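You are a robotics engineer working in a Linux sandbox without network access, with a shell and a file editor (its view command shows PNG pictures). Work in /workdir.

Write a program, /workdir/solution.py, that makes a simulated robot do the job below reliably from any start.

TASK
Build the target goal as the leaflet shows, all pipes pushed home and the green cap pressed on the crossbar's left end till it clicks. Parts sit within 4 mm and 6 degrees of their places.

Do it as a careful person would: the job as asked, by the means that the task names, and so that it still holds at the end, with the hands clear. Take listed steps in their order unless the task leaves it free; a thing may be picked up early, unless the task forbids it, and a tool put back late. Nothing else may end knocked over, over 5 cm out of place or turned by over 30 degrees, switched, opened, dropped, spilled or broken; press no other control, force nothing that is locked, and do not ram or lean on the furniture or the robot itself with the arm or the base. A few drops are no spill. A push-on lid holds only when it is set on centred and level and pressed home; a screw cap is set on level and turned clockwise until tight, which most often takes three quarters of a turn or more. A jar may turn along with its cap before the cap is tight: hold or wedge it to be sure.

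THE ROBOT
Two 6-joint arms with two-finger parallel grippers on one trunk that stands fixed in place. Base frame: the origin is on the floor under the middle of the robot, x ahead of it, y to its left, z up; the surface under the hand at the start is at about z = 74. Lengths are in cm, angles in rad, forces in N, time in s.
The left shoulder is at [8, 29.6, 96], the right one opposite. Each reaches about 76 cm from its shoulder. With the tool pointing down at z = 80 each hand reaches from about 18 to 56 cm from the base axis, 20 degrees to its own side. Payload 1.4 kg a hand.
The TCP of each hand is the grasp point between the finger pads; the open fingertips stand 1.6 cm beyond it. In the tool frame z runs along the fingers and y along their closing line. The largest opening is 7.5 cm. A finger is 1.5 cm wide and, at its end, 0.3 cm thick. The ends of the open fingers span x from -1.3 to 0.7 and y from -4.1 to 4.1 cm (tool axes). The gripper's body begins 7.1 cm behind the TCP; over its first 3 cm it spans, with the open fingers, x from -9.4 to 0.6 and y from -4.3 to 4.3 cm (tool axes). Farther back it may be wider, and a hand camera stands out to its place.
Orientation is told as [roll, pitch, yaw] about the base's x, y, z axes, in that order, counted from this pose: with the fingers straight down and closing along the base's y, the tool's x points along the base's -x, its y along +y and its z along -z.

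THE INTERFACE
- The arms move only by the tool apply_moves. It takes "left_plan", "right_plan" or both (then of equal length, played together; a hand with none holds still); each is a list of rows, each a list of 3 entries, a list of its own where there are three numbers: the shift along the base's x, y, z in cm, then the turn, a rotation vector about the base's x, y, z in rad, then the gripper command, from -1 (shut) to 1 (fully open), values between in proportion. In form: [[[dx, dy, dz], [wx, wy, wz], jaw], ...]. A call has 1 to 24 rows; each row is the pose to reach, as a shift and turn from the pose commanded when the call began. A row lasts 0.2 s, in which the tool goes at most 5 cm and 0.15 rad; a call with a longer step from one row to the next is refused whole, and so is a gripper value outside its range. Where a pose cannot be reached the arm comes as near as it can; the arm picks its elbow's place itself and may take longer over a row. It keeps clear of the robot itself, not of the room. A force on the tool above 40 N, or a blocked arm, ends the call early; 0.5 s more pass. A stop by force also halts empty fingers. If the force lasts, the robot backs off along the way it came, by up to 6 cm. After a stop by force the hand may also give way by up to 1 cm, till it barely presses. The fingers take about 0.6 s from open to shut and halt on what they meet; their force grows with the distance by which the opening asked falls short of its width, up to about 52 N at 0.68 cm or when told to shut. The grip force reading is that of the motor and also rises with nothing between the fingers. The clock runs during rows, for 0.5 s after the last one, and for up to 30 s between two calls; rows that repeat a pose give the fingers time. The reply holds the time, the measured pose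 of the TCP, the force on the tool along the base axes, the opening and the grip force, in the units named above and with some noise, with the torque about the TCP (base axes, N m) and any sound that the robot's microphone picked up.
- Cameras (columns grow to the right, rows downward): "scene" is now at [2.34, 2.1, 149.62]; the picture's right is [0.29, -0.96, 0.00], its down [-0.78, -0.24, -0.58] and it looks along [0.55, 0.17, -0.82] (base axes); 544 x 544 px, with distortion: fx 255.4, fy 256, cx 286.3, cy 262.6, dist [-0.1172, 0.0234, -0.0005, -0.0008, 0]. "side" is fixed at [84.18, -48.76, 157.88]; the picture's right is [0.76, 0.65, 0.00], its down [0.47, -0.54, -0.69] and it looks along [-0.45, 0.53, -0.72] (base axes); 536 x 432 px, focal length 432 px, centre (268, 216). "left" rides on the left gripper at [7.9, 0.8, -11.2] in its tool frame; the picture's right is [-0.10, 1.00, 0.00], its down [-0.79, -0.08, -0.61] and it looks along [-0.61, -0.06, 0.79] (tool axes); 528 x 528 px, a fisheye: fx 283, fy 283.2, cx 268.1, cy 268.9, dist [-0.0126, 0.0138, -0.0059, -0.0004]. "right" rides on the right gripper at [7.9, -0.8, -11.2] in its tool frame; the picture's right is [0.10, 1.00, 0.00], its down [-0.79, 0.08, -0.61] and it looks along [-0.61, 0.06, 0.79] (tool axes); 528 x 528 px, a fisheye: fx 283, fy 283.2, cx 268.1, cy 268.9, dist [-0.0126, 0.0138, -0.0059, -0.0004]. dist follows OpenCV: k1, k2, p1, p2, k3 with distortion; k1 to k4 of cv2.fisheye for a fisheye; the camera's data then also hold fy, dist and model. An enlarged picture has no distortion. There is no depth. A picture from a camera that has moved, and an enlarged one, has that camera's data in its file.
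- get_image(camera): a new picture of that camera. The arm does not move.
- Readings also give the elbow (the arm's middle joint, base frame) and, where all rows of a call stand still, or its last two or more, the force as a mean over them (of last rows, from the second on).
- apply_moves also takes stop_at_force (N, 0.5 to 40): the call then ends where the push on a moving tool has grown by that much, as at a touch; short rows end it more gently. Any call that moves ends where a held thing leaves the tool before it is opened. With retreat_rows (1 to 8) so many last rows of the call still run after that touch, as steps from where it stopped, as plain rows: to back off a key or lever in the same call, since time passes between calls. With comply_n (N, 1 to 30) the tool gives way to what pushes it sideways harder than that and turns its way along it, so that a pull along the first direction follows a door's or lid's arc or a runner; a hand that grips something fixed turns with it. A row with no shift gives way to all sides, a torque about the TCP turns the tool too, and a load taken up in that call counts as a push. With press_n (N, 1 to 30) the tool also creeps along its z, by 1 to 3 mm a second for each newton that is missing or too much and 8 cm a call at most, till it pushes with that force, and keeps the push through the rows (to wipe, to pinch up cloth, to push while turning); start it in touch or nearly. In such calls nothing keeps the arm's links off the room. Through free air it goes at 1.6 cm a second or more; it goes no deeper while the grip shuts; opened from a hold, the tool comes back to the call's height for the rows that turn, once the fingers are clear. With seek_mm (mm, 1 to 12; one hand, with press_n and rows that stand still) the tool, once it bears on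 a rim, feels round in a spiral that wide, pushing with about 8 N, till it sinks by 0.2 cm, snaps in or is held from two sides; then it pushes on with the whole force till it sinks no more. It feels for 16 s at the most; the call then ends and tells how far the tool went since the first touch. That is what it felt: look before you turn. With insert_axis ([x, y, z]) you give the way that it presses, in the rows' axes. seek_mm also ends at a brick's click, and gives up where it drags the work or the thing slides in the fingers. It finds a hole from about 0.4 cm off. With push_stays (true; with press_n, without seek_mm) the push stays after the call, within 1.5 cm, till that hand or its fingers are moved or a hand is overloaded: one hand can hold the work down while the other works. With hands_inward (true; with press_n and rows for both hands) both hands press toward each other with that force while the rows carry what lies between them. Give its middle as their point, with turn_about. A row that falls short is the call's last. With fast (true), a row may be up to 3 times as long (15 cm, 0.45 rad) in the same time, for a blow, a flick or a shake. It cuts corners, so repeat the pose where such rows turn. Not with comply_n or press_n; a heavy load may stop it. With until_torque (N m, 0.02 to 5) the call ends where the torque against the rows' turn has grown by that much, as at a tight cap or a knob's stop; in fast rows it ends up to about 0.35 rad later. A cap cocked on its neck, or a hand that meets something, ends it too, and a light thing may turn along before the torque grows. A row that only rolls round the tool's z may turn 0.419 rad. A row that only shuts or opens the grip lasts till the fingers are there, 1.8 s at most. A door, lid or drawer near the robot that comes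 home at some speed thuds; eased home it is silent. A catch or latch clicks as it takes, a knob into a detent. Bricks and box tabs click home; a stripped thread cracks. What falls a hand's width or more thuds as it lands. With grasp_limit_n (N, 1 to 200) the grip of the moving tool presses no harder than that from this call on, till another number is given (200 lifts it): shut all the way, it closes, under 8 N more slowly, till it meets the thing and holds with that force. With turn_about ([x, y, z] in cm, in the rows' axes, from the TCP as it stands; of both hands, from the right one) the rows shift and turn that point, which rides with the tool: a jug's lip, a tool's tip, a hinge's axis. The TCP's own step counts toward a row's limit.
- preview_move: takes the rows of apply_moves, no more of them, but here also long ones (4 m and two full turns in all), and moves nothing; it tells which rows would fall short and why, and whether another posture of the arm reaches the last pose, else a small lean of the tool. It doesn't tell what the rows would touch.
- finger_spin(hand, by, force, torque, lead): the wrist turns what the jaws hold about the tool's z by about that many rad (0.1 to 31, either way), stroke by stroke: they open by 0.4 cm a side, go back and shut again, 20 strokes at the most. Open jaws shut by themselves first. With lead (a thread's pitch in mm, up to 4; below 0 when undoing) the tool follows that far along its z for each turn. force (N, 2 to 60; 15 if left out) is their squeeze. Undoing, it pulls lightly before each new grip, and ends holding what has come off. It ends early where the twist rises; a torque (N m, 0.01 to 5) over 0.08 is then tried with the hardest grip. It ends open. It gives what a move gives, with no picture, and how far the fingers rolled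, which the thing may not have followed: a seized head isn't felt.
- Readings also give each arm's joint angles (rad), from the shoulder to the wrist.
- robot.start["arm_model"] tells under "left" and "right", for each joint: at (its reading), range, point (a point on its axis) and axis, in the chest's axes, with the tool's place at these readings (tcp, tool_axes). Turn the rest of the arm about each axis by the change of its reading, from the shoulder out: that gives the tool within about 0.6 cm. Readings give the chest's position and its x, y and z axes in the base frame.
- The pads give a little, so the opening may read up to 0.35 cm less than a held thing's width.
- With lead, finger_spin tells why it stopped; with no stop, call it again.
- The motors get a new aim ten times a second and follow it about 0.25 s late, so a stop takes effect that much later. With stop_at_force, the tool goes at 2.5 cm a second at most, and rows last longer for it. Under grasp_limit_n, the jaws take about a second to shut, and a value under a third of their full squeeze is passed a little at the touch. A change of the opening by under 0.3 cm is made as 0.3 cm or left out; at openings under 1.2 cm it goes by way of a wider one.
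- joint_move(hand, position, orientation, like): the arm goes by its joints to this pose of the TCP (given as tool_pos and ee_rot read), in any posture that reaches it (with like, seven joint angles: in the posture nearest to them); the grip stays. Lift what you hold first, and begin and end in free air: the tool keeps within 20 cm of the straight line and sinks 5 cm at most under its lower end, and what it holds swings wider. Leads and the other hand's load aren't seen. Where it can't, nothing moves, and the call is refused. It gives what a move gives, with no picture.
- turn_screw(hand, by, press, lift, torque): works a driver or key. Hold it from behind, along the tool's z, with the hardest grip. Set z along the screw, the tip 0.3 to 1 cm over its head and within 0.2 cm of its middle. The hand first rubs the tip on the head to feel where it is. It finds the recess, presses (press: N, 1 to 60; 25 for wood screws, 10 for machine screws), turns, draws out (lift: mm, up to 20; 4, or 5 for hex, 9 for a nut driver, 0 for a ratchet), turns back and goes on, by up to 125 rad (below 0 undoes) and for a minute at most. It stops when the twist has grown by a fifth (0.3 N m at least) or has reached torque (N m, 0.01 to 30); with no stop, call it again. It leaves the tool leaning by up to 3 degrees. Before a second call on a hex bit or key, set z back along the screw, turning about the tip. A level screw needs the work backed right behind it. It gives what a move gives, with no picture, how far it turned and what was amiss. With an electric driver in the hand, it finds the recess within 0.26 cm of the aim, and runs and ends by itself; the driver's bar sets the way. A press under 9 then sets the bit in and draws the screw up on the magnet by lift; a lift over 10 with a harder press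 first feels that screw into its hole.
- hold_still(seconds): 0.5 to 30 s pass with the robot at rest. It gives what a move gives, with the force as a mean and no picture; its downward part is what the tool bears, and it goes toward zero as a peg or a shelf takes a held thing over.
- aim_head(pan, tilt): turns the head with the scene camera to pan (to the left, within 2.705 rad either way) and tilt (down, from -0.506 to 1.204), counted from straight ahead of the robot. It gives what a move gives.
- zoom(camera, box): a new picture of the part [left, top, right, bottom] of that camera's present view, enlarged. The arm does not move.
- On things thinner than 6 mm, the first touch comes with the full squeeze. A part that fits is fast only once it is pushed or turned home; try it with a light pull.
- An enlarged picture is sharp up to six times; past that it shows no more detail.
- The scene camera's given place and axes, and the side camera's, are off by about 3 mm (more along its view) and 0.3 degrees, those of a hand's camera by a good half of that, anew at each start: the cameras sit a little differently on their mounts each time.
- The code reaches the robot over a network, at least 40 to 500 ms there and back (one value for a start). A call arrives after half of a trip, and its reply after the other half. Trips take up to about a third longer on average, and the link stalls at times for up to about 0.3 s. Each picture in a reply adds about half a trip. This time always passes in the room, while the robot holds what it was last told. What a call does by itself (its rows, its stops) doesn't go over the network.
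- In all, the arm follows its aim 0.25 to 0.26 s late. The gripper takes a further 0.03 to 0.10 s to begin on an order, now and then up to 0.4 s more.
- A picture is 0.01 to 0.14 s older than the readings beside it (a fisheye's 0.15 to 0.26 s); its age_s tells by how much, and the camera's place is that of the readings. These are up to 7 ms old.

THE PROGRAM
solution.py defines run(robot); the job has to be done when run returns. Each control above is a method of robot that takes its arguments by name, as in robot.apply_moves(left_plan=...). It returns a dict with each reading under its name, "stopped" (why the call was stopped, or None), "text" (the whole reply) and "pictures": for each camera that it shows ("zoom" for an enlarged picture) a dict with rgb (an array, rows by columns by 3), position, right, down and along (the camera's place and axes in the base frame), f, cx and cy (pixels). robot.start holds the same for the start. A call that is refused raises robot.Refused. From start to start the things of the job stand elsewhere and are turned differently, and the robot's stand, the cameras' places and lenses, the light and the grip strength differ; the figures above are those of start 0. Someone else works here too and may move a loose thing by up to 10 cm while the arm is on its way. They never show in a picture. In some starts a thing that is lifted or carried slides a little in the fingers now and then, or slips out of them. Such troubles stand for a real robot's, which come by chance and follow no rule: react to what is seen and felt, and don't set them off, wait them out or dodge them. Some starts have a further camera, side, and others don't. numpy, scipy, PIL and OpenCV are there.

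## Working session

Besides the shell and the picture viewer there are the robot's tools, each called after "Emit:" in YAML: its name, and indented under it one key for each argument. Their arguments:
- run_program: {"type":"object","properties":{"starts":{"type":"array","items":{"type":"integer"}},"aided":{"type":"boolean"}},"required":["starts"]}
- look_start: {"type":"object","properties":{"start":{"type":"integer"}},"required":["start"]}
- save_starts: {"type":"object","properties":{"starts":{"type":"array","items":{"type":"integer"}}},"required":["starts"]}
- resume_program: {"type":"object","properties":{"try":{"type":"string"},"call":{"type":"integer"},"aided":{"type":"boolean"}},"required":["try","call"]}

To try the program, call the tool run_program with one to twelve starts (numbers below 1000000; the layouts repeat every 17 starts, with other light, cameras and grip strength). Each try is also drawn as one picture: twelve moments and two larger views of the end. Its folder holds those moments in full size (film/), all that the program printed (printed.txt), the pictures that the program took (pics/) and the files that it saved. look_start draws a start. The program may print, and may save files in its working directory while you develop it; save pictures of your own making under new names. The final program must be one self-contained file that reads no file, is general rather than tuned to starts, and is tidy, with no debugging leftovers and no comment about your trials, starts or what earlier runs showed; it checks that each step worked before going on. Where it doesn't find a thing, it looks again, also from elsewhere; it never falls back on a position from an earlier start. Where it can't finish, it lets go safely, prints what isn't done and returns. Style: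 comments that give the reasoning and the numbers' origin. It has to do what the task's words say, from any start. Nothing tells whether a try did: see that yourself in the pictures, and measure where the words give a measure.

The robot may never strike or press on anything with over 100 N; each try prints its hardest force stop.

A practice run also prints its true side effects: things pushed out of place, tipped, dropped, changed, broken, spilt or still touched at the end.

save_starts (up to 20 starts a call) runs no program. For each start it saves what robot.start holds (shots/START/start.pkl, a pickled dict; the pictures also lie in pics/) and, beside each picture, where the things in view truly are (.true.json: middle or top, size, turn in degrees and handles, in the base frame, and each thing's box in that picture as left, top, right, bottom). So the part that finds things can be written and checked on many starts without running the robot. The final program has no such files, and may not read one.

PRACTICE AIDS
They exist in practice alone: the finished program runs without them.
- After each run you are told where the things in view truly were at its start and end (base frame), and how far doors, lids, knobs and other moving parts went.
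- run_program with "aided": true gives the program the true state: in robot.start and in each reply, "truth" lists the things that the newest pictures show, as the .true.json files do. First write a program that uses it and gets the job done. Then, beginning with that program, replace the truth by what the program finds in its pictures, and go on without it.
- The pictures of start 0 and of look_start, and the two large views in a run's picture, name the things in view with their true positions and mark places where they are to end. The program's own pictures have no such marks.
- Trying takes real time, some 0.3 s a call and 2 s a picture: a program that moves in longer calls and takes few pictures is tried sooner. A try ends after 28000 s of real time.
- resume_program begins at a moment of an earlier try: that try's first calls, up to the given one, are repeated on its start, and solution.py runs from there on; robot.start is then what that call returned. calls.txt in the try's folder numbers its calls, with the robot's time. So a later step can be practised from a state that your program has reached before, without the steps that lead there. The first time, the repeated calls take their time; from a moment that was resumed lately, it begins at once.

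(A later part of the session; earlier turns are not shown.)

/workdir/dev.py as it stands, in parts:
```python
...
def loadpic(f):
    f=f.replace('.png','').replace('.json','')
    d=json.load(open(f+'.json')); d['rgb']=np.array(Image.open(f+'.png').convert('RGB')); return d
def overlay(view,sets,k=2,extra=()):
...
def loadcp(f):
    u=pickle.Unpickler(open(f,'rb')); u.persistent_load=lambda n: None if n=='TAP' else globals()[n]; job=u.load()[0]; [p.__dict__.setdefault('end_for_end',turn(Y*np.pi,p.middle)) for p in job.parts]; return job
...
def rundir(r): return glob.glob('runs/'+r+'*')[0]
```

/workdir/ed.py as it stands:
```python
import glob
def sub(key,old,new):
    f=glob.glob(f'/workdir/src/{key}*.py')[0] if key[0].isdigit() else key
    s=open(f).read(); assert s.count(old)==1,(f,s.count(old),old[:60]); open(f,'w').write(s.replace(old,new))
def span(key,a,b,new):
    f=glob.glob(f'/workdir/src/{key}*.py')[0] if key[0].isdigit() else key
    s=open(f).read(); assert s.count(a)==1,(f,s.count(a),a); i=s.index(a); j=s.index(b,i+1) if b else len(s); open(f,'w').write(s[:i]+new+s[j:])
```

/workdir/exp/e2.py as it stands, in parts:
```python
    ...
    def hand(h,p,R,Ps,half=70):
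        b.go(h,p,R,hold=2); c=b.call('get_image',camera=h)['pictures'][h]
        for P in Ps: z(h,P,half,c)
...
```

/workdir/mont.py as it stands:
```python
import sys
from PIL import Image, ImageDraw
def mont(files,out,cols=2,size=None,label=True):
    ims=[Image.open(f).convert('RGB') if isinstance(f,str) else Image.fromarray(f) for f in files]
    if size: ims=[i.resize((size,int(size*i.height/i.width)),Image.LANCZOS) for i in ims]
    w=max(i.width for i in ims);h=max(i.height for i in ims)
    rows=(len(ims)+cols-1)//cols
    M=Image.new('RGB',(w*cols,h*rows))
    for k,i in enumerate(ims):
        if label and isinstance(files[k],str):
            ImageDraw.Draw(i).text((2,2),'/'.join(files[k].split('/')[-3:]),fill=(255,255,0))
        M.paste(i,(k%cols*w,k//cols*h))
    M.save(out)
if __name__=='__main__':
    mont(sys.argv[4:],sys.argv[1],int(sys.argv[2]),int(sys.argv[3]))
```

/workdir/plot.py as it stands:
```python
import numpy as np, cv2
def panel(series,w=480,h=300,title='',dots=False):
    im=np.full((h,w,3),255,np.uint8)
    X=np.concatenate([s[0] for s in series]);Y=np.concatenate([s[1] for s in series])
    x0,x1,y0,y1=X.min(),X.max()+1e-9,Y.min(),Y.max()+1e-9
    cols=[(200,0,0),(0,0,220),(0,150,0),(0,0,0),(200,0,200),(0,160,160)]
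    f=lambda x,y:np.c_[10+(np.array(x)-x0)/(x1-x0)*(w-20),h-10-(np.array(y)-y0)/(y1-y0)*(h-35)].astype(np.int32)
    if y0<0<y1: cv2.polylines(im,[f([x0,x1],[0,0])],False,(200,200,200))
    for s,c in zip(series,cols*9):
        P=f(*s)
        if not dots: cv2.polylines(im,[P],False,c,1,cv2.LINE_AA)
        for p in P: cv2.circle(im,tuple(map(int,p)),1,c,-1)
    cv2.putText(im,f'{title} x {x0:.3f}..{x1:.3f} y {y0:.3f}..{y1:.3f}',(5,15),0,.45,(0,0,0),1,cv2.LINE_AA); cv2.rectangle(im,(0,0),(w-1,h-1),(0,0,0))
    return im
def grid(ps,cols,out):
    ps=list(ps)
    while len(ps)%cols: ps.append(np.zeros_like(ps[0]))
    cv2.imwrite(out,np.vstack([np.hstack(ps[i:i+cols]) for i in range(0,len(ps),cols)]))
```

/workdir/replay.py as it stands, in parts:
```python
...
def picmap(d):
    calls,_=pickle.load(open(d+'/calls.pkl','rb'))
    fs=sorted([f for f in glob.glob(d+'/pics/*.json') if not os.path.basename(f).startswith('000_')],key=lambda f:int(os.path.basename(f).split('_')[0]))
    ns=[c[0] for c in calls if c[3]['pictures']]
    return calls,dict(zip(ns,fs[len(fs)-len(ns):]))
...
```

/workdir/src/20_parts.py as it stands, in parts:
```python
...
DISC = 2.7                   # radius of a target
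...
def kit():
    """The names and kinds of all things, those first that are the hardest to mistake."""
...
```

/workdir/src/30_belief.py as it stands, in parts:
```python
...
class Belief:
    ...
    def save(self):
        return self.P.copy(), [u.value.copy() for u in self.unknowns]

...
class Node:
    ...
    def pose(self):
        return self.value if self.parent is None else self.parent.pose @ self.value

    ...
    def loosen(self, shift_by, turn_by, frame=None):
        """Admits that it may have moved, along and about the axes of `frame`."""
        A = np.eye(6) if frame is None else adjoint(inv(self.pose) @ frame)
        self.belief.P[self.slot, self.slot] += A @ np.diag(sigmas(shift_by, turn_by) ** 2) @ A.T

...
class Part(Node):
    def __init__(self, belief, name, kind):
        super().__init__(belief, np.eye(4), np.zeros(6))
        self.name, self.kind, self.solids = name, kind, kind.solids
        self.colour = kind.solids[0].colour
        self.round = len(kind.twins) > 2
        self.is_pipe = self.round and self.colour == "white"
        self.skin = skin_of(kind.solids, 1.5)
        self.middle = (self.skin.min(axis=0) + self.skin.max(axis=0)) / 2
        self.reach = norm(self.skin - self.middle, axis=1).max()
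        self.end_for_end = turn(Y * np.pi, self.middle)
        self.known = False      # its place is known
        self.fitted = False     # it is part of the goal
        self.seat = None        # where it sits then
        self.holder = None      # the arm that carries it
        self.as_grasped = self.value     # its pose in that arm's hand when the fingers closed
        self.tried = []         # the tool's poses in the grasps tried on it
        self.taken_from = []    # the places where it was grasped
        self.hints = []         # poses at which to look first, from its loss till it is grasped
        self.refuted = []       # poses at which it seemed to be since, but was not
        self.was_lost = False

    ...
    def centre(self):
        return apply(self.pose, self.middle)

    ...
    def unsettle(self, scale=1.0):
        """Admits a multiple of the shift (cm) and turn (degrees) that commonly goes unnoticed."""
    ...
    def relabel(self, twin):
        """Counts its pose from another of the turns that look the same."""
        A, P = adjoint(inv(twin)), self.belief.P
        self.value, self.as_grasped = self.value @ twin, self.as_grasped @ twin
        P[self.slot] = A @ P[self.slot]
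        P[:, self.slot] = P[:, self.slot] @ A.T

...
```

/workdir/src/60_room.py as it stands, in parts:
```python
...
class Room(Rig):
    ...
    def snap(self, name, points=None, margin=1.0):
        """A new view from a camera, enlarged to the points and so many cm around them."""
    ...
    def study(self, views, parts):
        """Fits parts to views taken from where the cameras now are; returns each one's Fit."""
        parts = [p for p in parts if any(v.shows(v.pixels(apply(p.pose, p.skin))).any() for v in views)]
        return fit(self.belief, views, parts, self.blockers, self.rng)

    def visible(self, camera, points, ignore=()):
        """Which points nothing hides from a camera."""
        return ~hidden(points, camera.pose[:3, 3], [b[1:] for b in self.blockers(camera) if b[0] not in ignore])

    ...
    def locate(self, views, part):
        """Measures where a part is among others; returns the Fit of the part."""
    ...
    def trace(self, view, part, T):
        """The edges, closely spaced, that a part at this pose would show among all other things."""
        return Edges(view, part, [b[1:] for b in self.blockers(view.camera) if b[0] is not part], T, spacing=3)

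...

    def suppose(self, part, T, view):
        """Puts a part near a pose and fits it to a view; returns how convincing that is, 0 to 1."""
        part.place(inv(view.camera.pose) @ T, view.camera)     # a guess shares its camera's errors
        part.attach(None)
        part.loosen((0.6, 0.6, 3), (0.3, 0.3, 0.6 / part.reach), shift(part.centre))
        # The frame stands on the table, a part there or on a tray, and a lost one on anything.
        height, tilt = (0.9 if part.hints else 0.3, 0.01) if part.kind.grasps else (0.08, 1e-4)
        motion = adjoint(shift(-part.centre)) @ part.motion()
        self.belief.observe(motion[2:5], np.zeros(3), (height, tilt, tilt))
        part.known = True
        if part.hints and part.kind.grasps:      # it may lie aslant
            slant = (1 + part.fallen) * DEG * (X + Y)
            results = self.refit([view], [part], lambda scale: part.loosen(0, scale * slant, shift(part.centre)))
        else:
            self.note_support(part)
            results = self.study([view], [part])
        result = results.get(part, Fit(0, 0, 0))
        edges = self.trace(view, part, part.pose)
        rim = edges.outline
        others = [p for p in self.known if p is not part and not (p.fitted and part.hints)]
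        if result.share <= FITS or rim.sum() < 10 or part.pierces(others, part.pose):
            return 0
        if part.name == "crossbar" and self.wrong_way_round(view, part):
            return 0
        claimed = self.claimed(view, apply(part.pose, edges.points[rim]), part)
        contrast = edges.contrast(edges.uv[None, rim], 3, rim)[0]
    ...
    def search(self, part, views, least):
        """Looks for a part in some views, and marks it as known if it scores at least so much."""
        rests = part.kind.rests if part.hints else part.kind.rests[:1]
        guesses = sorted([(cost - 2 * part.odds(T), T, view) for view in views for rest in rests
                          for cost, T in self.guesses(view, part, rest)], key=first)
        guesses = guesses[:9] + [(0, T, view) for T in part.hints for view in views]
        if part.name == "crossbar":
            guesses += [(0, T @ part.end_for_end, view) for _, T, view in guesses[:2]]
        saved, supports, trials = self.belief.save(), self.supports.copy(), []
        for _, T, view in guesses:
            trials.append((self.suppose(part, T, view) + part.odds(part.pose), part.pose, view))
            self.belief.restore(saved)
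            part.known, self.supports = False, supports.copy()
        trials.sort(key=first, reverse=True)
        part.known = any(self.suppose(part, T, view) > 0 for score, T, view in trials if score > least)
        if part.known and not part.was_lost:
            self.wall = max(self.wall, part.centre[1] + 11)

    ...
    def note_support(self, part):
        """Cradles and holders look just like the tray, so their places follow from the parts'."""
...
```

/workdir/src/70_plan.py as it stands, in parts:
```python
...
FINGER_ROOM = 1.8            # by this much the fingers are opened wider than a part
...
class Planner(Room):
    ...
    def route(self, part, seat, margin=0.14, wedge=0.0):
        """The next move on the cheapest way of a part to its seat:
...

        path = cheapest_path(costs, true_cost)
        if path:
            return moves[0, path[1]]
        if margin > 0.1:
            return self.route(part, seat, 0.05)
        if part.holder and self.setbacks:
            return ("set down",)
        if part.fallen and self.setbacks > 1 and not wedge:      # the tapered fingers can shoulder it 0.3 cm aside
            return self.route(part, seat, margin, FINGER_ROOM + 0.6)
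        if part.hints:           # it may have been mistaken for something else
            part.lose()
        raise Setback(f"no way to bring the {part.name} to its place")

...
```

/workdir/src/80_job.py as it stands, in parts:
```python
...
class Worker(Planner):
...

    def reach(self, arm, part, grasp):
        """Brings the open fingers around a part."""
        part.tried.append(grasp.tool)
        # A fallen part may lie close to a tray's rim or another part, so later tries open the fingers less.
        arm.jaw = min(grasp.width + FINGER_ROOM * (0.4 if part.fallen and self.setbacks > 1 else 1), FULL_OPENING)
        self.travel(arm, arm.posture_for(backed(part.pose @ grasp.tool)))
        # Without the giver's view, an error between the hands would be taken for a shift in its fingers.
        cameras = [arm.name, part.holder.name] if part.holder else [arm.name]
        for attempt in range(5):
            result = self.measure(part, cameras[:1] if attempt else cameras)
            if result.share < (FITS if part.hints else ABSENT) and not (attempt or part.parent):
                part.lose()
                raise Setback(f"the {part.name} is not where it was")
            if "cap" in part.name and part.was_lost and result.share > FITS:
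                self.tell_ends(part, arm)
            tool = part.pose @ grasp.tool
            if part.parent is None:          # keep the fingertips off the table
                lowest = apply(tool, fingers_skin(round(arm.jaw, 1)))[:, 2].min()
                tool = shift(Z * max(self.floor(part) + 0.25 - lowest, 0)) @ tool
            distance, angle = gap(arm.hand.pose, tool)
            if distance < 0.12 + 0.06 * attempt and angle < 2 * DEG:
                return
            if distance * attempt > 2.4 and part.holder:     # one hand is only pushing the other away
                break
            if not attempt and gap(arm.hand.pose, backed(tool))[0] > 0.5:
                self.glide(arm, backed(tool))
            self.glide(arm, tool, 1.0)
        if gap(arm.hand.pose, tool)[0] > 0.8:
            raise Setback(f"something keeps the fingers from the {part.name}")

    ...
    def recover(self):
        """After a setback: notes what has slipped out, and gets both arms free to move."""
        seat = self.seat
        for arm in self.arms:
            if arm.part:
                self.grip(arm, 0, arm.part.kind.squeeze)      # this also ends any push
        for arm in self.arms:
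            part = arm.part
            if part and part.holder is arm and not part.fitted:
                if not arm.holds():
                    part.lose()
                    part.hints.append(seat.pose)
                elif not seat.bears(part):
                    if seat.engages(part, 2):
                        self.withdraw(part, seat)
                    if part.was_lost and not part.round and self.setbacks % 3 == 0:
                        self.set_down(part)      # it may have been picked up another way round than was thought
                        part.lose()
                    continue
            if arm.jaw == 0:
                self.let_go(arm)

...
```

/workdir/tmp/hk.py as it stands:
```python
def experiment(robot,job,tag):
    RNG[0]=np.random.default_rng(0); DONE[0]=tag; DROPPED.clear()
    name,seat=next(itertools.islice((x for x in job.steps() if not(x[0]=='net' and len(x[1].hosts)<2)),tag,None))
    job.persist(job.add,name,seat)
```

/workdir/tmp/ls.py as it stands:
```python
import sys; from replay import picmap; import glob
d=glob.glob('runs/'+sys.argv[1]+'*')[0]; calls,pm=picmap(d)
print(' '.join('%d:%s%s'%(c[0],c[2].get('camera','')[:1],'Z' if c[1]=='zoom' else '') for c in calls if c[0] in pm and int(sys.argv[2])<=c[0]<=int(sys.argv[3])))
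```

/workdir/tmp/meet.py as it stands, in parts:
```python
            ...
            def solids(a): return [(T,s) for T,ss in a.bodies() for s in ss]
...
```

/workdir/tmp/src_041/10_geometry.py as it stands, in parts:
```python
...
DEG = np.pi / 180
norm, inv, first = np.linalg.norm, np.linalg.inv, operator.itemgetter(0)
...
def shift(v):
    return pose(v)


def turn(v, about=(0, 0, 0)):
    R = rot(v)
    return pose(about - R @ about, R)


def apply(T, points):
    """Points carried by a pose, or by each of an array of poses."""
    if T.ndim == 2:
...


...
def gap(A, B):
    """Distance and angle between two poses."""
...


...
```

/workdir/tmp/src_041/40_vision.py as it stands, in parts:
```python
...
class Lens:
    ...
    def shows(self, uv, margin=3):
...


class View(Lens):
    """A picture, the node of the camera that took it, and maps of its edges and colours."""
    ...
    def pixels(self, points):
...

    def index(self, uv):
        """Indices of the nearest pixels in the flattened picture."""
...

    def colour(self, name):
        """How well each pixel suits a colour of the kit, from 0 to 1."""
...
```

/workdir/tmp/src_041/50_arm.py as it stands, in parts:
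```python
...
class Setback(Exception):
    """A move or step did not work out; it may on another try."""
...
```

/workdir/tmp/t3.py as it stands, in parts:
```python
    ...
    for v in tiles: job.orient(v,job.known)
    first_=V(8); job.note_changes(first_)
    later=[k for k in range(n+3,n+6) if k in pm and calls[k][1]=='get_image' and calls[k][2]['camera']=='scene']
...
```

View /workdir/tmp/m.png

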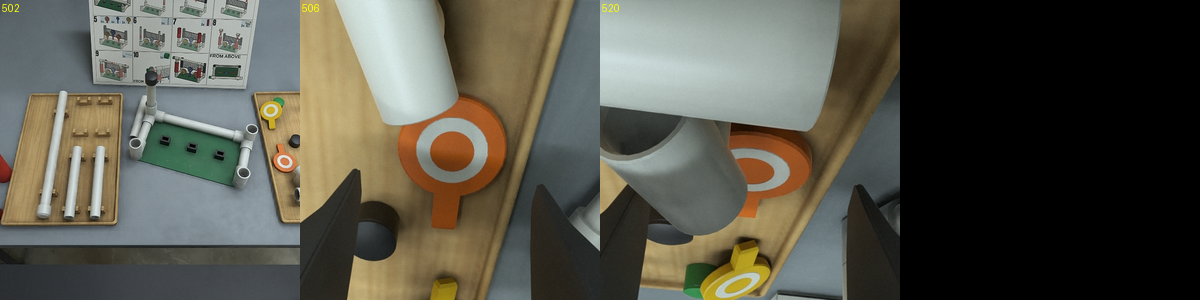

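```bash
cd /workdir && sed -i 's/    first_=V(8); job/    job.at_first=None; first_=V(8); job/' tmp/t3.py
python3 - 88_50 88_369 88_501 88_1105 95_129 < tmp/t3.py > tmp/o1.txt 2>&1 & python3 - 95_458 86_305 86_486 86_623 86_858 91_664 < tmp/t3.py > tmp/o2.txt 2>&1; wait; cat tmp/o1.txt tmp/o2.txt; python3 -c "
from PIL import Image; import numpy as np
a=[np.array(Image.open('tmp/c_%s.png'%x)) for x in '88_50 88_1105 95_129 86_305 86_623 91_664'.split()]
Image.fromarray(np.vstack([np.hstack(a[:3]),np.hstack(a[3:])])).save('tmp/m.png')"
```

```text
88_50 short pipe True [54.6  2.7 75. ] [ 0.97 -0.24 -0.01] [0.24 0.97 0.  ] 0.51(54,2) 0.50(54,2) 0.41(52,2) 0.32(50,3) 0.51(54,2) 2s
    no way to bring the short pipe to its place 2.6s
    no way to bring the short pipe to its place 4.1s
88_369 yellow target True [ 54.1 -30.3  76.2] [ 0.99 -0.09  0.08] [ 0.1   0.99 -0.07] 0.63(54,-30) 0.69(54,-30) 0.56(56,-31) 0.39(53,-29) 0.41(53,-29) 0.44(55,-31) 0.41(53,-29) 0.79(54,-30) 2s
    pick right at[ 1.1 -0.6  4.5] z[-0.9  0.3  0.3] x[-0.4 -0.7 -0.6] w5.4 0.7s
    pick right at[ 1.1 -0.6  4.5] z[-0.9  0.3  0.3] x[-0.4 -0.7 -0.6] w5.4 0.6s
88_501 orange target True [ 42.7 -31.6  74.6] [-1.   -0.06 -0.01] [ 0.06 -1.    0.  ] 0.72(42,-31) 0.71(42,-31) 0.46(40,-31) 0.52(41,-30) 0.45(40,-30) 0.60(41,-32) 0.50(41,-32) 0.35(39,-30) 0.35(39,-30) 0.71(42,-31) 2s
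    pick right at[ 1.3 -0.2  5.1] z[-1.  0. -0.] x[-0.  -0.8  0.6] w5.4 0.6s
    pick right at[1.3 0.  5.2] z[-1.  0. -0.] x[-0.  0.  1.] w5.4 0.6s
88_501 tee True [ 36.3 -34.2  76.8] [-0. -0.  1.] [0.91 0.41 0.  ] 0.54(36,-34) 0.55(36,-34) 0.35(36,-34) 0.54(36,-34) 6s
    pick right at[-0.  -0.2  3.9] z[ 0.  0. -1.] x[-0. -1.  0.] w2.9 1.3s
    pick right at[-0.  -0.2  3.9] z[ 0.  0. -1.] x[-0. -1.  0.] w2.9 1.3s
88_1105 tee True [ 47.9 -29.9  76.2] [0.76 0.61 0.22] [-0.16 -0.15  0.98] 0.43(48,-29) 0.28(47,-29) 0.41(48,-29) 0.43(48,-30) 0.33(48,-29) 0.40(48,-30) 0.55(47,-29) 6s
    pick right at[-0.  -0.6  0.7] z[0.  0.9 0.5] x[ 0.   0.5 -0.9] w2.8 1.4s
    pick right at[-0.  -0.6  0.7] z[0.  0.9 0.5] x[ 0.   0.5 -0.9] w2.8 1.2s
95_129 short pipe True [42.1 20.1 78.8] [ 0.47 -0.88  0.  ] [ 0.88  0.47 -0.  ] 0.70(42,20) 0.68(42,20) 0.69(42,20) 0.67(42,20) 0.67(42,20) 0.67(42,20) 0.70(42,20) 3s
    pick right at[-0.1  0.   6.6] z[-0.7  0.  -0.7] x[-0.7  0.   0.7] w2.1 1.5s
    pick right at[-0.1  0.   6.6] z[-0.7  0.  -0.7] x[-0.7  0.   0.7] w2.1 1.5s
95_458 orange target True [ 41.2 -24.4  74.7] [-0.81 -0.58  0.  ] [ 0.58 -0.81  0.  ] 0.59(39,-26) 0.53(39,-24) 0.63(41,-25) 0.55(40,-26) 0.67(41,-24) 0.65(40,-23) 0.51(39,-24) 0.53(39,-24) 0.65(41,-24) 3s
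    pick right at[1.3 0.2 5.1] z[-1.  0. -0.] x[-0.   0.8  0.6] w5.4 0.7s
    pick right at[1.3 0.2 5.1] z[-1.  0. -0.] x[-0.   0.8  0.6] w5.4 0.7s
86_305 black cap True [ 50.3 -10.3  75.7] [-0.75 -0.66 -0.  ] [ 0.66 -0.75  0.  ] 0.62(50,-10) 0.68(50,-10) 0.63(50,-10) 0.72(50,-10) 0.39(50,-10) 0.66(50,-10) 0.62(50,-10) 0.66(50,-10) 0.62(50,-10) 0.73(50,-10) 2s
    no way to bring the black cap to its place 8.0s
    no way to bring the black cap to its place 12.3s
86_486 yellow target True [47.4 -9.7 76.5] [-0.23 -0.84 -0.49] [ 0.97 -0.21 -0.08] 0.49(47,-9) 0.75(47,-9) 0.53(47,-11) 0.58(47,-11) 0.31(46,-10) 0.50(48,-11) 0.29(46,-10) 0.87(47,-9) 2s
    pick right at[1.3 0.1 4.8] z[-0.9 -0.1  0.3] x[ 0.3 -0.4  0.9] w5.4 0.7s
    pick right at[1.3 0.1 4.8] z[-0.9 -0.1  0.3] x[ 0.3 -0.4  0.9] w5.4 0.6s
86_623 orange target True [ 32.7 -29.3  82.6] [-0.07 -0.06  1.  ] [ 0.59 -0.81 -0.  ] 0.38(32,-28) 0.32(32,-28) 0.42(32,-28) 0.38(32,-28) 0.27(33,-30) 0.25(33,-30) 0.36(33,-29) 0.39(34,-31) 0.40(32,-29) 0.44(32,-29) 2s
    pick right at[-0.2  0.   4.9] z[ 0.5  0.  -0.9] x[-0.9  0.  -0.5] w5.4 0.6s
    pick right at[-0.1  0.   4.9] z[ 0.7  0.3 -0.7] x[-0.7  0.2 -0.6] w5.4 0.6s
86_858 blue target True [ 50.7 -12.2  76.2] [-0.46 -0.88 -0.06] [ 0.88 -0.45 -0.12] 0.79(50,-12) 0.79(50,-12) 0.44(52,-15) 0.33(46,-16) 0.31(52,-15) 0.77(50,-12) 2s
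    no way to bring the blue target to its place 1.2s
    no way to bring the blue target to its place 1.8s
91_664 blue target True [ 60.1 -42.9  74.5] [ 0.99 -0.16 -0.06] [0.16 0.99 0.01] 0.50(60,-42) 0.43(56,-40) 0.50(60,-42) 2s
    pick right at[ 0.8 -0.   7.9] z[-0.7  0.   0.7] x[-0.7 -0.  -0.7] w5.4 0.5s
    pick right at[ 0.8 -0.   7.9] z[-0.7  0.   0.7] x[-0.7 -0.  -0.7] w5.4 0.5s
```

View /workdir/tmp/m.png

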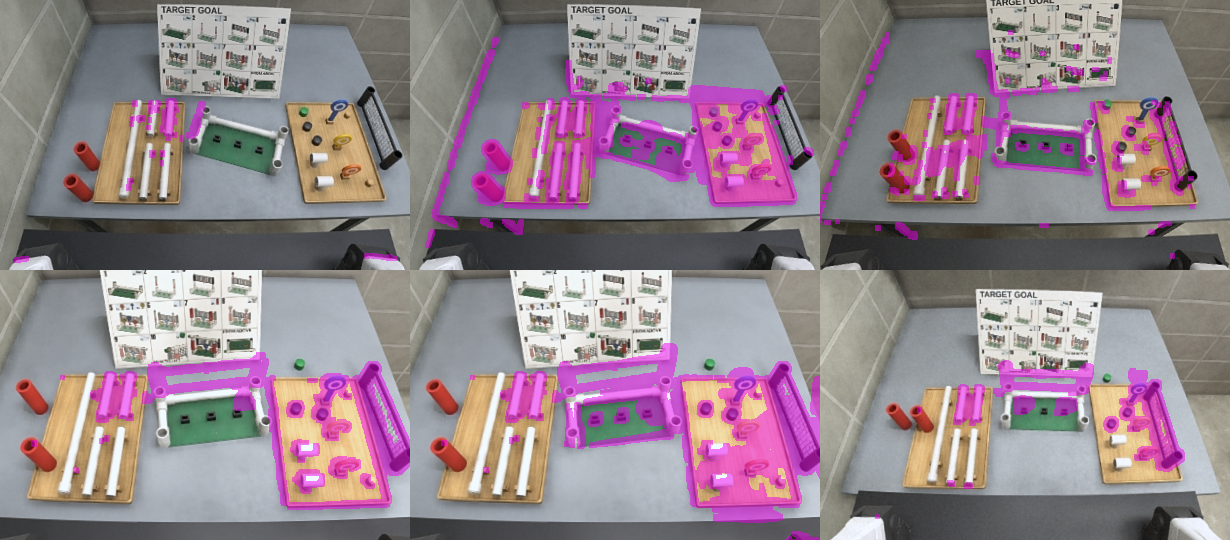

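```bash
cd /workdir && python3 - <<'EOF'
from ed import *
sub('70','''      # the tapered fingers can shoulder it 0.3 cm aside
            return self.route(part, seat, margin, FINGER_ROOM + 0.6)''','''      # the tapered fingers can shoulder it aside
            return self.route(part, seat, margin, 2 * FINGER_ROOM)''')
EOF
python3 - 041_start88 560 572 < tmp/ls.py; python3 - 041_start86 625 640 < tmp/ls.py;  python3 - 041_start95 379 385 < tmp/ls.py; python3 - 041_start95 476 480 < tmp/ls.py
python3 - 88_50 86_305 86_858 < tmp/t3.py & (HOOK=tmp/hk.py python3 - 041_start88 506,567 < replay.py; HOOK=tmp/hk.py python3 - 041_start86 627,635 < replay.py; HOOK=tmp/hk.py python3 - 041_start95 382,479 < replay.py) 2>&1 | tail; wait
```

```text
560:s 561:sZ 562:sZ 563:sZ 564:sZ 567:rZ 570:rZ 572:rZ
625:sZ 627:rZ 628:s 630:sZ 631:sZ 632:sZ 635:rZ 638:rZ 640:rZ
379:sZ 382:rZ 385:rZ
476:sZ 479:rZ 480:s
88_50 short pipe True [54.6  2.7 75. ] [ 0.97 -0.24 -0.01] [0.24 0.97 0.  ] 0.51(54,2) 0.50(54,2) 0.41(52,2) 0.32(50,3) 0.51(54,2) 2s
    no way to bring the short pipe to its place 2.6s
    pick left at[-0.1  0.   9.1] z[-0.9  0.  -0.5] x[-0.5  0.   0.9] w2.1 3.9s
86_305 black cap True [ 50.3 -10.3  75.7] [-0.75 -0.66 -0.  ] [ 0.66 -0.75  0.  ] 0.62(50,-10) 0.68(50,-10) 0.63(50,-10) 0.72(50,-10) 0.39(50,-10) 0.66(50,-10) 0.62(50,-10) 0.66(50,-10) 0.62(50,-10) 0.73(50,-10) 1s
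    no way to bring the black cap to its place 7.9s
    pick left (p-60 b0.75 h1.25) 12.2s
86_858 blue target True [ 50.7 -12.2  76.2] [-0.46 -0.88 -0.06] [ 0.88 -0.45 -0.12] 0.79(50,-12) 0.79(50,-12) 0.44(52,-15) 0.33(46,-16) 0.31(52,-15) 0.77(50,-12) 2s
    no way to bring the blue target to its place 1.2s
    no way to bring the blue target to its place 1.8s
```

```bash
cd /workdir && python3 - <<'EOF'
from ed import *
sub('60','''        rests = part.kind.rests if part.hints else part.kind.rests[:1]
''','''        rests = part.kind.rests if part.hints else part.kind.rests[:1]
        hints, part.known = part.hints + [part.pose] * part.known, False
''')
sub('60','''for T in part.hints for view in views]''','''for T in hints for view in views]''')
EOF
cat > tmp/t4.py <<'EOF'
from dev import *
ims=[]
for a in sys.argv[1:]:
    r,n=a.split('_'); n=int(n); r='041_start'+r
    d=rundir(r); calls,pm=picmap(d); calls={c[0]:c for c in calls}
    job=loadcp('tmp/st_%s_%d.pkl'%(r,n))
    for p,(nm,k) in zip(job.parts,kit()): p.kind=k; p.taken_from=[]
    Room.possible=lambda s,P,p:np.ones(len(P),bool)
    v=View(loadpic(pm[n]),job.right.camera,job.balances['right'])
    p=min([p for p in job.parts if p.hints and p.known and not p.round and p.name!='gone'],key=lambda p:norm(p.centre-job.right.hand.pose[:3,3])); p.taken_from=[p.centre]
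    t=time.time(); b=p.centre; p.unsettle(.5); f=job.locate([v],p); T=p.pose
    print(a,p.name,b.round(1),'fit',np.round(f,2),p.centre.round(1),T[:3,2].round(2))
    im=[cv2.resize(overlay(v,[job.trace(v,p,p.pose)],1),(300,300),interpolation=cv2.INTER_AREA)]
    sc=[]; _s=Room.suppose
    def sup(s,part,*x): r=_s(s,part,*x); sc.append('%.2f'%r); return r
    Room.suppose=sup; job.search(p,[v],0.35); Room.suppose=_s
    print('   ',p.known,p.centre.round(1),p.pose[:3,2].round(2),*sc,'%.0fs'%(time.time()-t),[(x['centre'],x['yaw'],x['tilt']) for x in calls[n][3]['truth'] if x['name'].startswith(p.name)])
    ims.append(np.vstack(im+[cv2.resize(overlay(v,[job.trace(v,p,p.pose)],1),(300,300),interpolation=cv2.INTER_AREA)]))
Image.fromarray(np.hstack(ims)).save('tmp/m%s.png'%sys.argv[1][:2])
EOF
python3 - 88_374 88_506 88_567 88_1110 < tmp/t4.py > tmp/o1.txt 2>&1 & python3 - 86_627 86_635 95_382 95_479 < tmp/t4.py > tmp/o2.txt 2>&1; wait; cat tmp/o1.txt tmp/o2.txt;  python3 -c "
from PIL import Image; import numpy as np
Image.fromarray(np.vstack([np.array(Image.open('tmp/m%s.png'%x)) for x in (88,86)])).save('tmp/m.png')"
```

```text
88_374 yellow target [ 55.3 -31.   74.4] fit [  0.28   0.12 429.  ] [ 55.3 -31.   74.4] [ 1.   -0.06  0.  ]
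    True [ 56.2 -29.7  75.5] [-0.45 -0.83  0.33] 0.00 0.45 0.00 0.00 0.00 0.47 0.00 0.00 0.00 0.00 0.00 0.00 0.50 4s [([55.2, -30.5, 75.9], -98.0, 79)]
88_506 orange target [ 42.7 -31.6  74.6] fit [  0.96   0.73 348.  ] [ 42.6 -31.5  74.7] [-1.   -0.05  0.  ]
    True [ 42.6 -31.5  74.7] [-1.   -0.05  0.  ] 0.89 0.76 0.00 0.00 0.47 0.45 0.00 0.00 0.00 0.00 0.89 0.89 3s [([43.2, -31.4, 75.0], -87.0, 90)]
88_567 tee [ 42.4 -32.6  76.7] fit [  0.58   0.21 417.  ] [ 42.3 -32.4  76.9] [0. 0. 1.]
    False [ 42.3 -32.4  76.9] [0. 0. 1.] 0.00 0.00 0.00 0.00 0.00 0.00 0.00 0.00 0.00 0.00 0.00 3s [([38.5, -31.2, 77.3], -94.0, 0), ([42.9, -32.4, 77.3], 19.0, 0)]
88_1110 tee [ 48.8 -30.5  74.9] fit [  0.42   0.31 300.  ] [ 48.8 -30.5  74.9] [0.87 0.49 0.  ]
    True [ 47.7 -30.   76.6] [0.75 0.62 0.24] 0.30 0.27 0.00 0.78 0.00 0.00 0.00 0.00 0.23 0.00 0.00 0.00 0.79 3s [([44.3, 3.9, 94.2], -107.0, 0), ([48.6, -29.7, 76.8], 24.0, 72)]
86_627 orange target [ 32.7 -29.3  82.6] fit [  0.09   0.05 403.  ] [ 32.7 -29.3  82.6] [-0.08 -0.05  1.  ]
    True [ 34.8 -31.9  75.8] [0. 0. 1.] 0.00 0.00 0.00 0.00 0.63 0.62 0.00 0.00 0.00 0.00 0.00 0.00 0.63 4s [([33.7, -30.3, 76.8], -63.0, 64)]
86_635 orange target [ 32.8 -28.8  78.3] fit [  0.79   0.59 343.  ] [ 34.7 -31.8  75.9] [ 0.07 -0.13  0.99]
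    True [ 34.7 -31.9  75.9] [ 0.05 -0.1   0.99] 0.00 0.00 0.00 0.00 0.00 0.00 0.63 0.00 0.00 0.00 0.00 0.65 0.66 4s [([33.7, -30.3, 76.8], -63.0, 64)]
95_382 yellow target [ 39.7 -27.1  74.3] fit [  0.79   0.22 367.  ] [ 39.5 -27.   74.7] [ 0.72  0.69 -0.  ]
    True [ 39.5 -27.   74.7] [ 0.72  0.69 -0.  ] 0.53 0.42 0.39 0.00 0.36 0.00 0.00 0.00 0.00 0.00 0.00 0.52 0.52 3s [([39.8, -26.8, 75.0], 134.0, 90)]
95_479 orange target [ 38.4 -23.8  77.9] fit [  0.31   0.05 325.  ] [ 38.4 -23.8  77.9] [ 0.01 -0.01  1.  ]
    True [ 40.3 -26.3  74.7] [ 0.  1. -0.] 0.46 0.52 0.44 0.48 0.00 0.00 0.00 0.00 0.00 0.00 0.00 0.00 0.52 4s [([39.5, -25.6, 75.0], 125.0, 90)]
```

View /workdir/tmp/m.png

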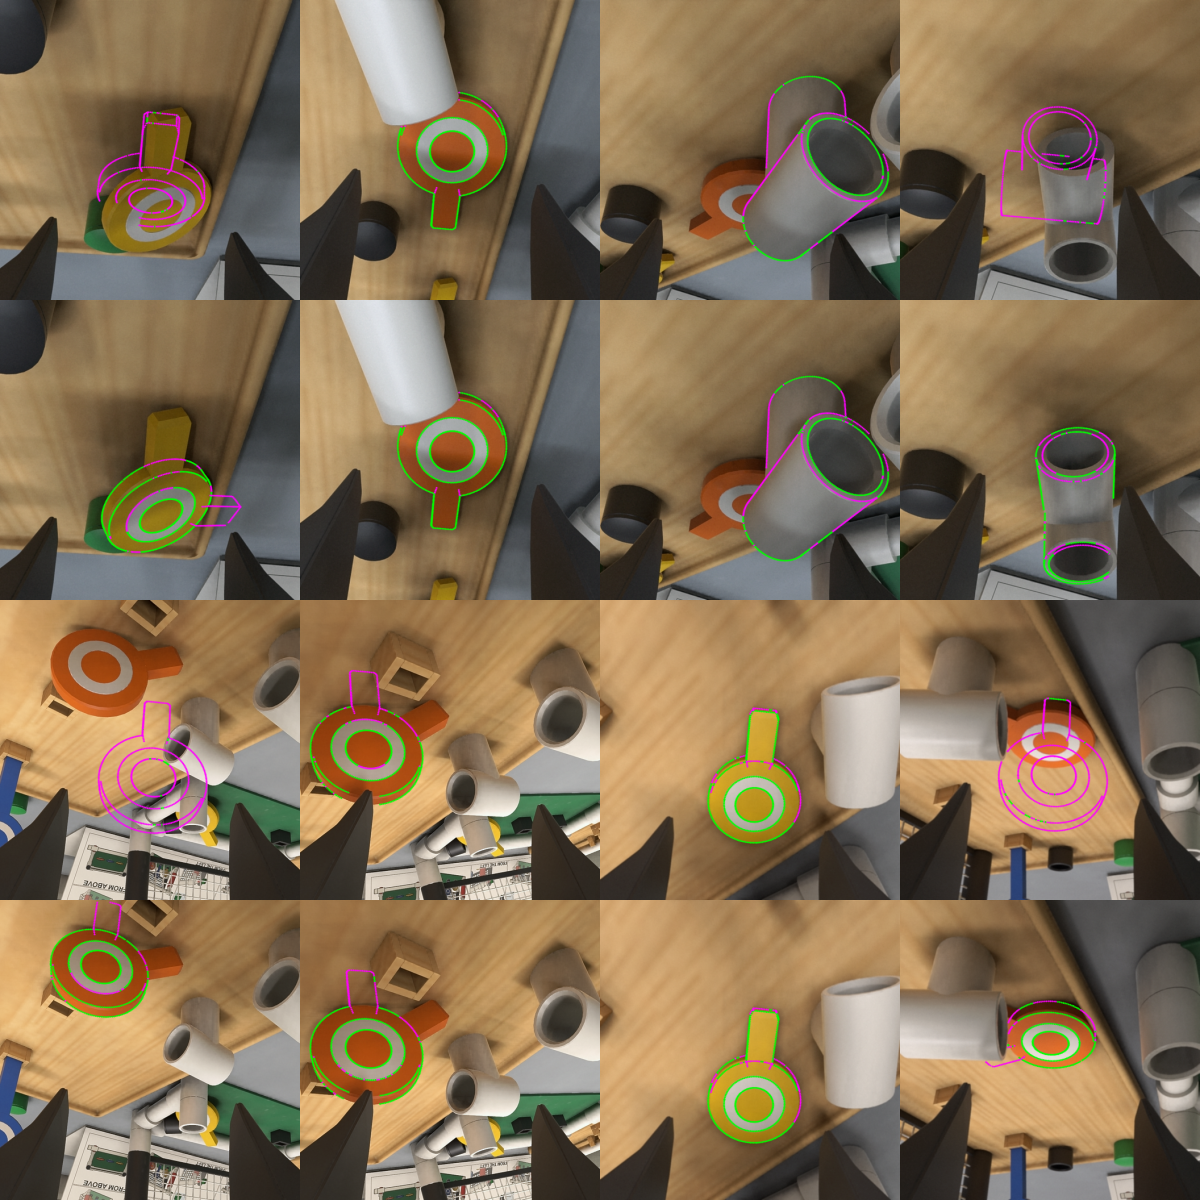

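```bash
cd /workdir && python3 - <<'EOF'
from ed import *
sub('60','''    def suppose(self, part, T, view):''','''    def find_stem(self, view, target):
        """A target's disc fits at any turn, so it is turned till its stem lies where its colour shows."""
        disc = target.solids[0].centre
        turns = np.array([turn(X * angle * DEG, disc) for angle in range(0, 360, 5)])
        stem = disc + list(itertools.product([0], (-0.6, 0, 0.6), (-DISC - 1, -DISC - 1.8)))
        points = apply(target.pose @ turns, stem).reshape(-1, 3)
        like = view.colour(target.colour).ravel()[view.index(view.pixels(points))]
        like[~self.visible(view.camera, points, [target])] = 0.4
        target.relabel(turns[like.reshape(len(turns), -1).mean(axis=1).argmax()])
        target.loosen(0, 8 * DEG * X, target.pose @ shift(disc))

    def suppose(self, part, T, view):''')
sub('60','''shift(part.centre)))
        else:
            self.note_support(part)''','''shift(part.centre)))
            if part.fallen and "target" in part.name:
                self.find_stem(view, part)
                results = self.study([view], [part])
        else:
            self.note_support(part)''')
sub('30','''        self.end_for_end = ''','''        self.deceptive = self.reach < 7 and not self.round       # easily taken to lie another way than it does
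        self.end_for_end = ''')
sub('80','''part.was_lost and not part.round and self.setbacks % 3 == 0:''','''part.was_lost and part.deceptive and self.setbacks % 3 == 0:''')
sub('80','''    def reach(self, arm, part, grasp):''','''    def look_closer(self, part, arm):
        """Checks from close by which way a fallen part lies."""
        view, before = self.snap(arm.name, apply(part.pose, part.skin), 3.5), part.pose
        self.locate([view], part)
        self.search(part, [view], 0.35)
        part.known = True
        part.relabel(min(part.kind.twins, key=lambda twin: gap(before, part.pose @ twin)[1]))
        if np.greater(gap(before, part.pose), (2, 0.3)).any():
            raise Setback(f"the {part.name} lies another way")

    def reach(self, arm, part, grasp):''')
sub('80','''        # Without the giver's view''','''        if part.fallen and part.deceptive:
            self.look_closer(part, arm)
        # Without the giver's view''')
sub('tmp/t4.py',"p.taken_from=[]\n","p.taken_from=[]; p.deceptive=p.reach<7 and not p.round\n")
sub('tmp/t4.py',"and not p.round and p.name!='gone']","and not p.round and p.name!='gone' and (n!=567 or p.name!='tee')]")
EOF
python3 - 88_374 88_506 88_567 88_1110 < tmp/t4.py > tmp/o1.txt 2>&1 & (python3 - 86_627 86_635 95_382 95_479 < tmp/t4.py; python3 - 95_458 86_623 < tmp/t3.py) > tmp/o2.txt 2>&1; wait; cat tmp/o1.txt tmp/o2.txt;  python3 -c "
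from PIL import Image; import numpy as np
Image.fromarray(np.vstack([np.array(Image.open('tmp/m%s.png'%x))[300:] for x in (88,86)])).save('tmp/m.png')"; python3 - <<'EOF'
from dev import *
b=Belief(); print([(n,round(Part(b,n,k).reach,1),Part(b,n,k).deceptive) for n,k in kit()])
EOF
```

```text
88_374 yellow target [ 55.3 -31.   74.4] fit [  0.28   0.12 429.  ] [ 55.3 -31.   74.4] [ 1.   -0.06  0.  ]
    False [ 55.3 -31.   74.4] [ 1.   -0.06  0.  ] 0.00 0.00 0.00 0.00 0.26 0.00 0.00 0.00 0.00 0.00 0.00 0.00 5s [([55.2, -30.5, 75.9], -98.0, 79)]
88_506 orange target [ 42.7 -31.6  74.6] fit [  0.96   0.73 348.  ] [ 42.6 -31.5  74.7] [-1.   -0.05  0.  ]
    True [ 42.6 -31.5  74.7] [-1.   -0.05  0.  ] 0.89 0.89 0.00 0.00 0.89 0.88 0.00 0.00 0.00 0.00 0.89 0.89 4s [([43.2, -31.4, 75.0], -87.0, 90)]
88_567 orange target [ 46.8 -31.2  74.5] fit [  0.6    0.34 224.  ] [ 46.6 -31.   74.8] [ 0.83  0.56 -0.  ]
    True [ 48.9 -30.4  74.7] [-1.    0.05  0.  ] 0.00 0.00 0.00 0.65 0.00 0.00 0.00 0.00 0.65 0.00 0.00 0.65 0.65 5s [([49.4, -30.3, 75.0], -92.0, 90)]
88_1110 tee [ 48.8 -30.5  74.9] fit [  0.42   0.31 300.  ] [ 48.8 -30.5  74.9] [0.87 0.49 0.  ]
    True [ 47.7 -30.   76.6] [0.75 0.62 0.24] 0.30 0.27 0.00 0.78 0.00 0.00 0.00 0.00 0.23 0.00 0.00 0.00 0.79 3s [([44.3, 3.9, 94.2], -107.0, 0), ([48.6, -29.7, 76.8], 24.0, 72)]
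86_627 orange target [ 32.7 -29.3  82.6] fit [  0.09   0.05 403.  ] [ 32.7 -29.3  82.6] [-0.08 -0.05  1.  ]
    True [ 34.3 -30.9  76.5] [ 0.41 -0.81  0.43] 0.00 0.00 0.00 0.00 0.90 0.63 0.00 0.00 0.00 0.00 0.00 0.00 0.91 5s [([33.7, -30.3, 76.8], -63.0, 64)]
86_635 orange target [ 32.8 -28.8  78.3] fit [  0.79   0.59 343.  ] [ 34.7 -31.8  75.9] [ 0.07 -0.13  0.99]
    True [ 34.2 -31.   76.6] [ 0.41 -0.8   0.43] 0.00 0.00 0.00 0.00 0.00 0.00 0.88 0.61 0.00 0.00 0.00 0.89 0.89 5s [([33.7, -30.3, 76.8], -63.0, 64)]
95_382 yellow target [ 39.7 -27.1  74.3] fit [  0.79   0.22 367.  ] [ 39.5 -27.   74.7] [ 0.72  0.69 -0.  ]
    True [ 39.5 -27.   74.7] [ 0.72  0.69 -0.01] 0.53 0.52 0.52 0.00 0.51 0.00 0.00 0.00 0.00 0.00 0.00 0.52 0.52 5s [([39.8, -26.8, 75.0], 134.0, 90)]
95_479 orange target [ 38.4 -23.8  77.9] fit [  0.31   0.05 325.  ] [ 38.4 -23.8  77.9] [ 0.01 -0.01  1.  ]
    True [ 40.2 -26.3  74.7] [ 0.08  1.   -0.  ] 0.52 0.51 0.53 0.52 0.00 0.00 0.00 0.00 0.00 0.00 0.00 0.00 0.51 5s [([39.5, -25.6, 75.0], 125.0, 90)]
95_458 orange target True [ 39.3 -25.8  74.5] [ 0.82  0.57 -0.01] [-0.57  0.82 -0.01] 0.85(39,-25) 0.84(39,-25) 0.79(39,-25) 0.81(39,-25) 0.83(39,-25) 0.85(39,-25) 0.82(39,-25) 0.81(39,-25) 0.82(39,-25) 0.85(39,-25) 3s
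    pick right at[ 1.3 -0.2  4.9] z[-1.  0. -0.] x[ 0.  -0.8 -0.6] w5.4 0.6s
    pick right at[ 1.3 -0.2  4.9] z[-1.  0. -0.] x[ 0.  -0.8 -0.6] w5.4 0.6s
86_623 orange target True [ 33.2 -29.8  78.8] [ 0.37 -0.75  0.55] [-0.26  0.49  0.83] 0.44(32,-27) 0.48(32,-28) 0.52(32,-29) 0.39(32,-28) 0.53(33,-30) 0.33(33,-29) 0.35(33,-29) 0.44(34,-30) 0.37(32,-29) 0.57(33,-29) 3s
    pick right at[-0.2  0.   4.9] z[ 0.6  0.  -0.8] x[-0.8  0.  -0.6] w5.4 0.5s
    pick right at[-0.2  0.   4.9] z[ 0.6  0.  -0.8] x[-0.8  0.  -0.6] w5.4 0.5s
[('leaflet', np.float64(25.7), np.False_), ('frame', np.float64(15.6), np.False_), ('net', np.float64(14.4), np.False_), ('yellow target', np.float64(3.9), True), ('blue target', np.float64(5.9), True), ('orange target', np.float64(3.9), True), ('pad', np.float64(5.8), False), ('pad', np.float64(5.8), False), ('short pipe', np.float64(6.6), False), ('short pipe', np.float64(6.6), False), ('crossbar', np.float64(16.7), np.False_), ('long pipe', np.float64(8.6), np.False_), ('long pipe', np.float64(8.6), np.False_), ('tee', np.float64(3.5), True), ('tee', np.float64(3.5), True), ('green cap', np.float64(1.7), False), ('black cap', np.float64(1.7), False), ('black cap', np.float64(1.7), False)]
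```

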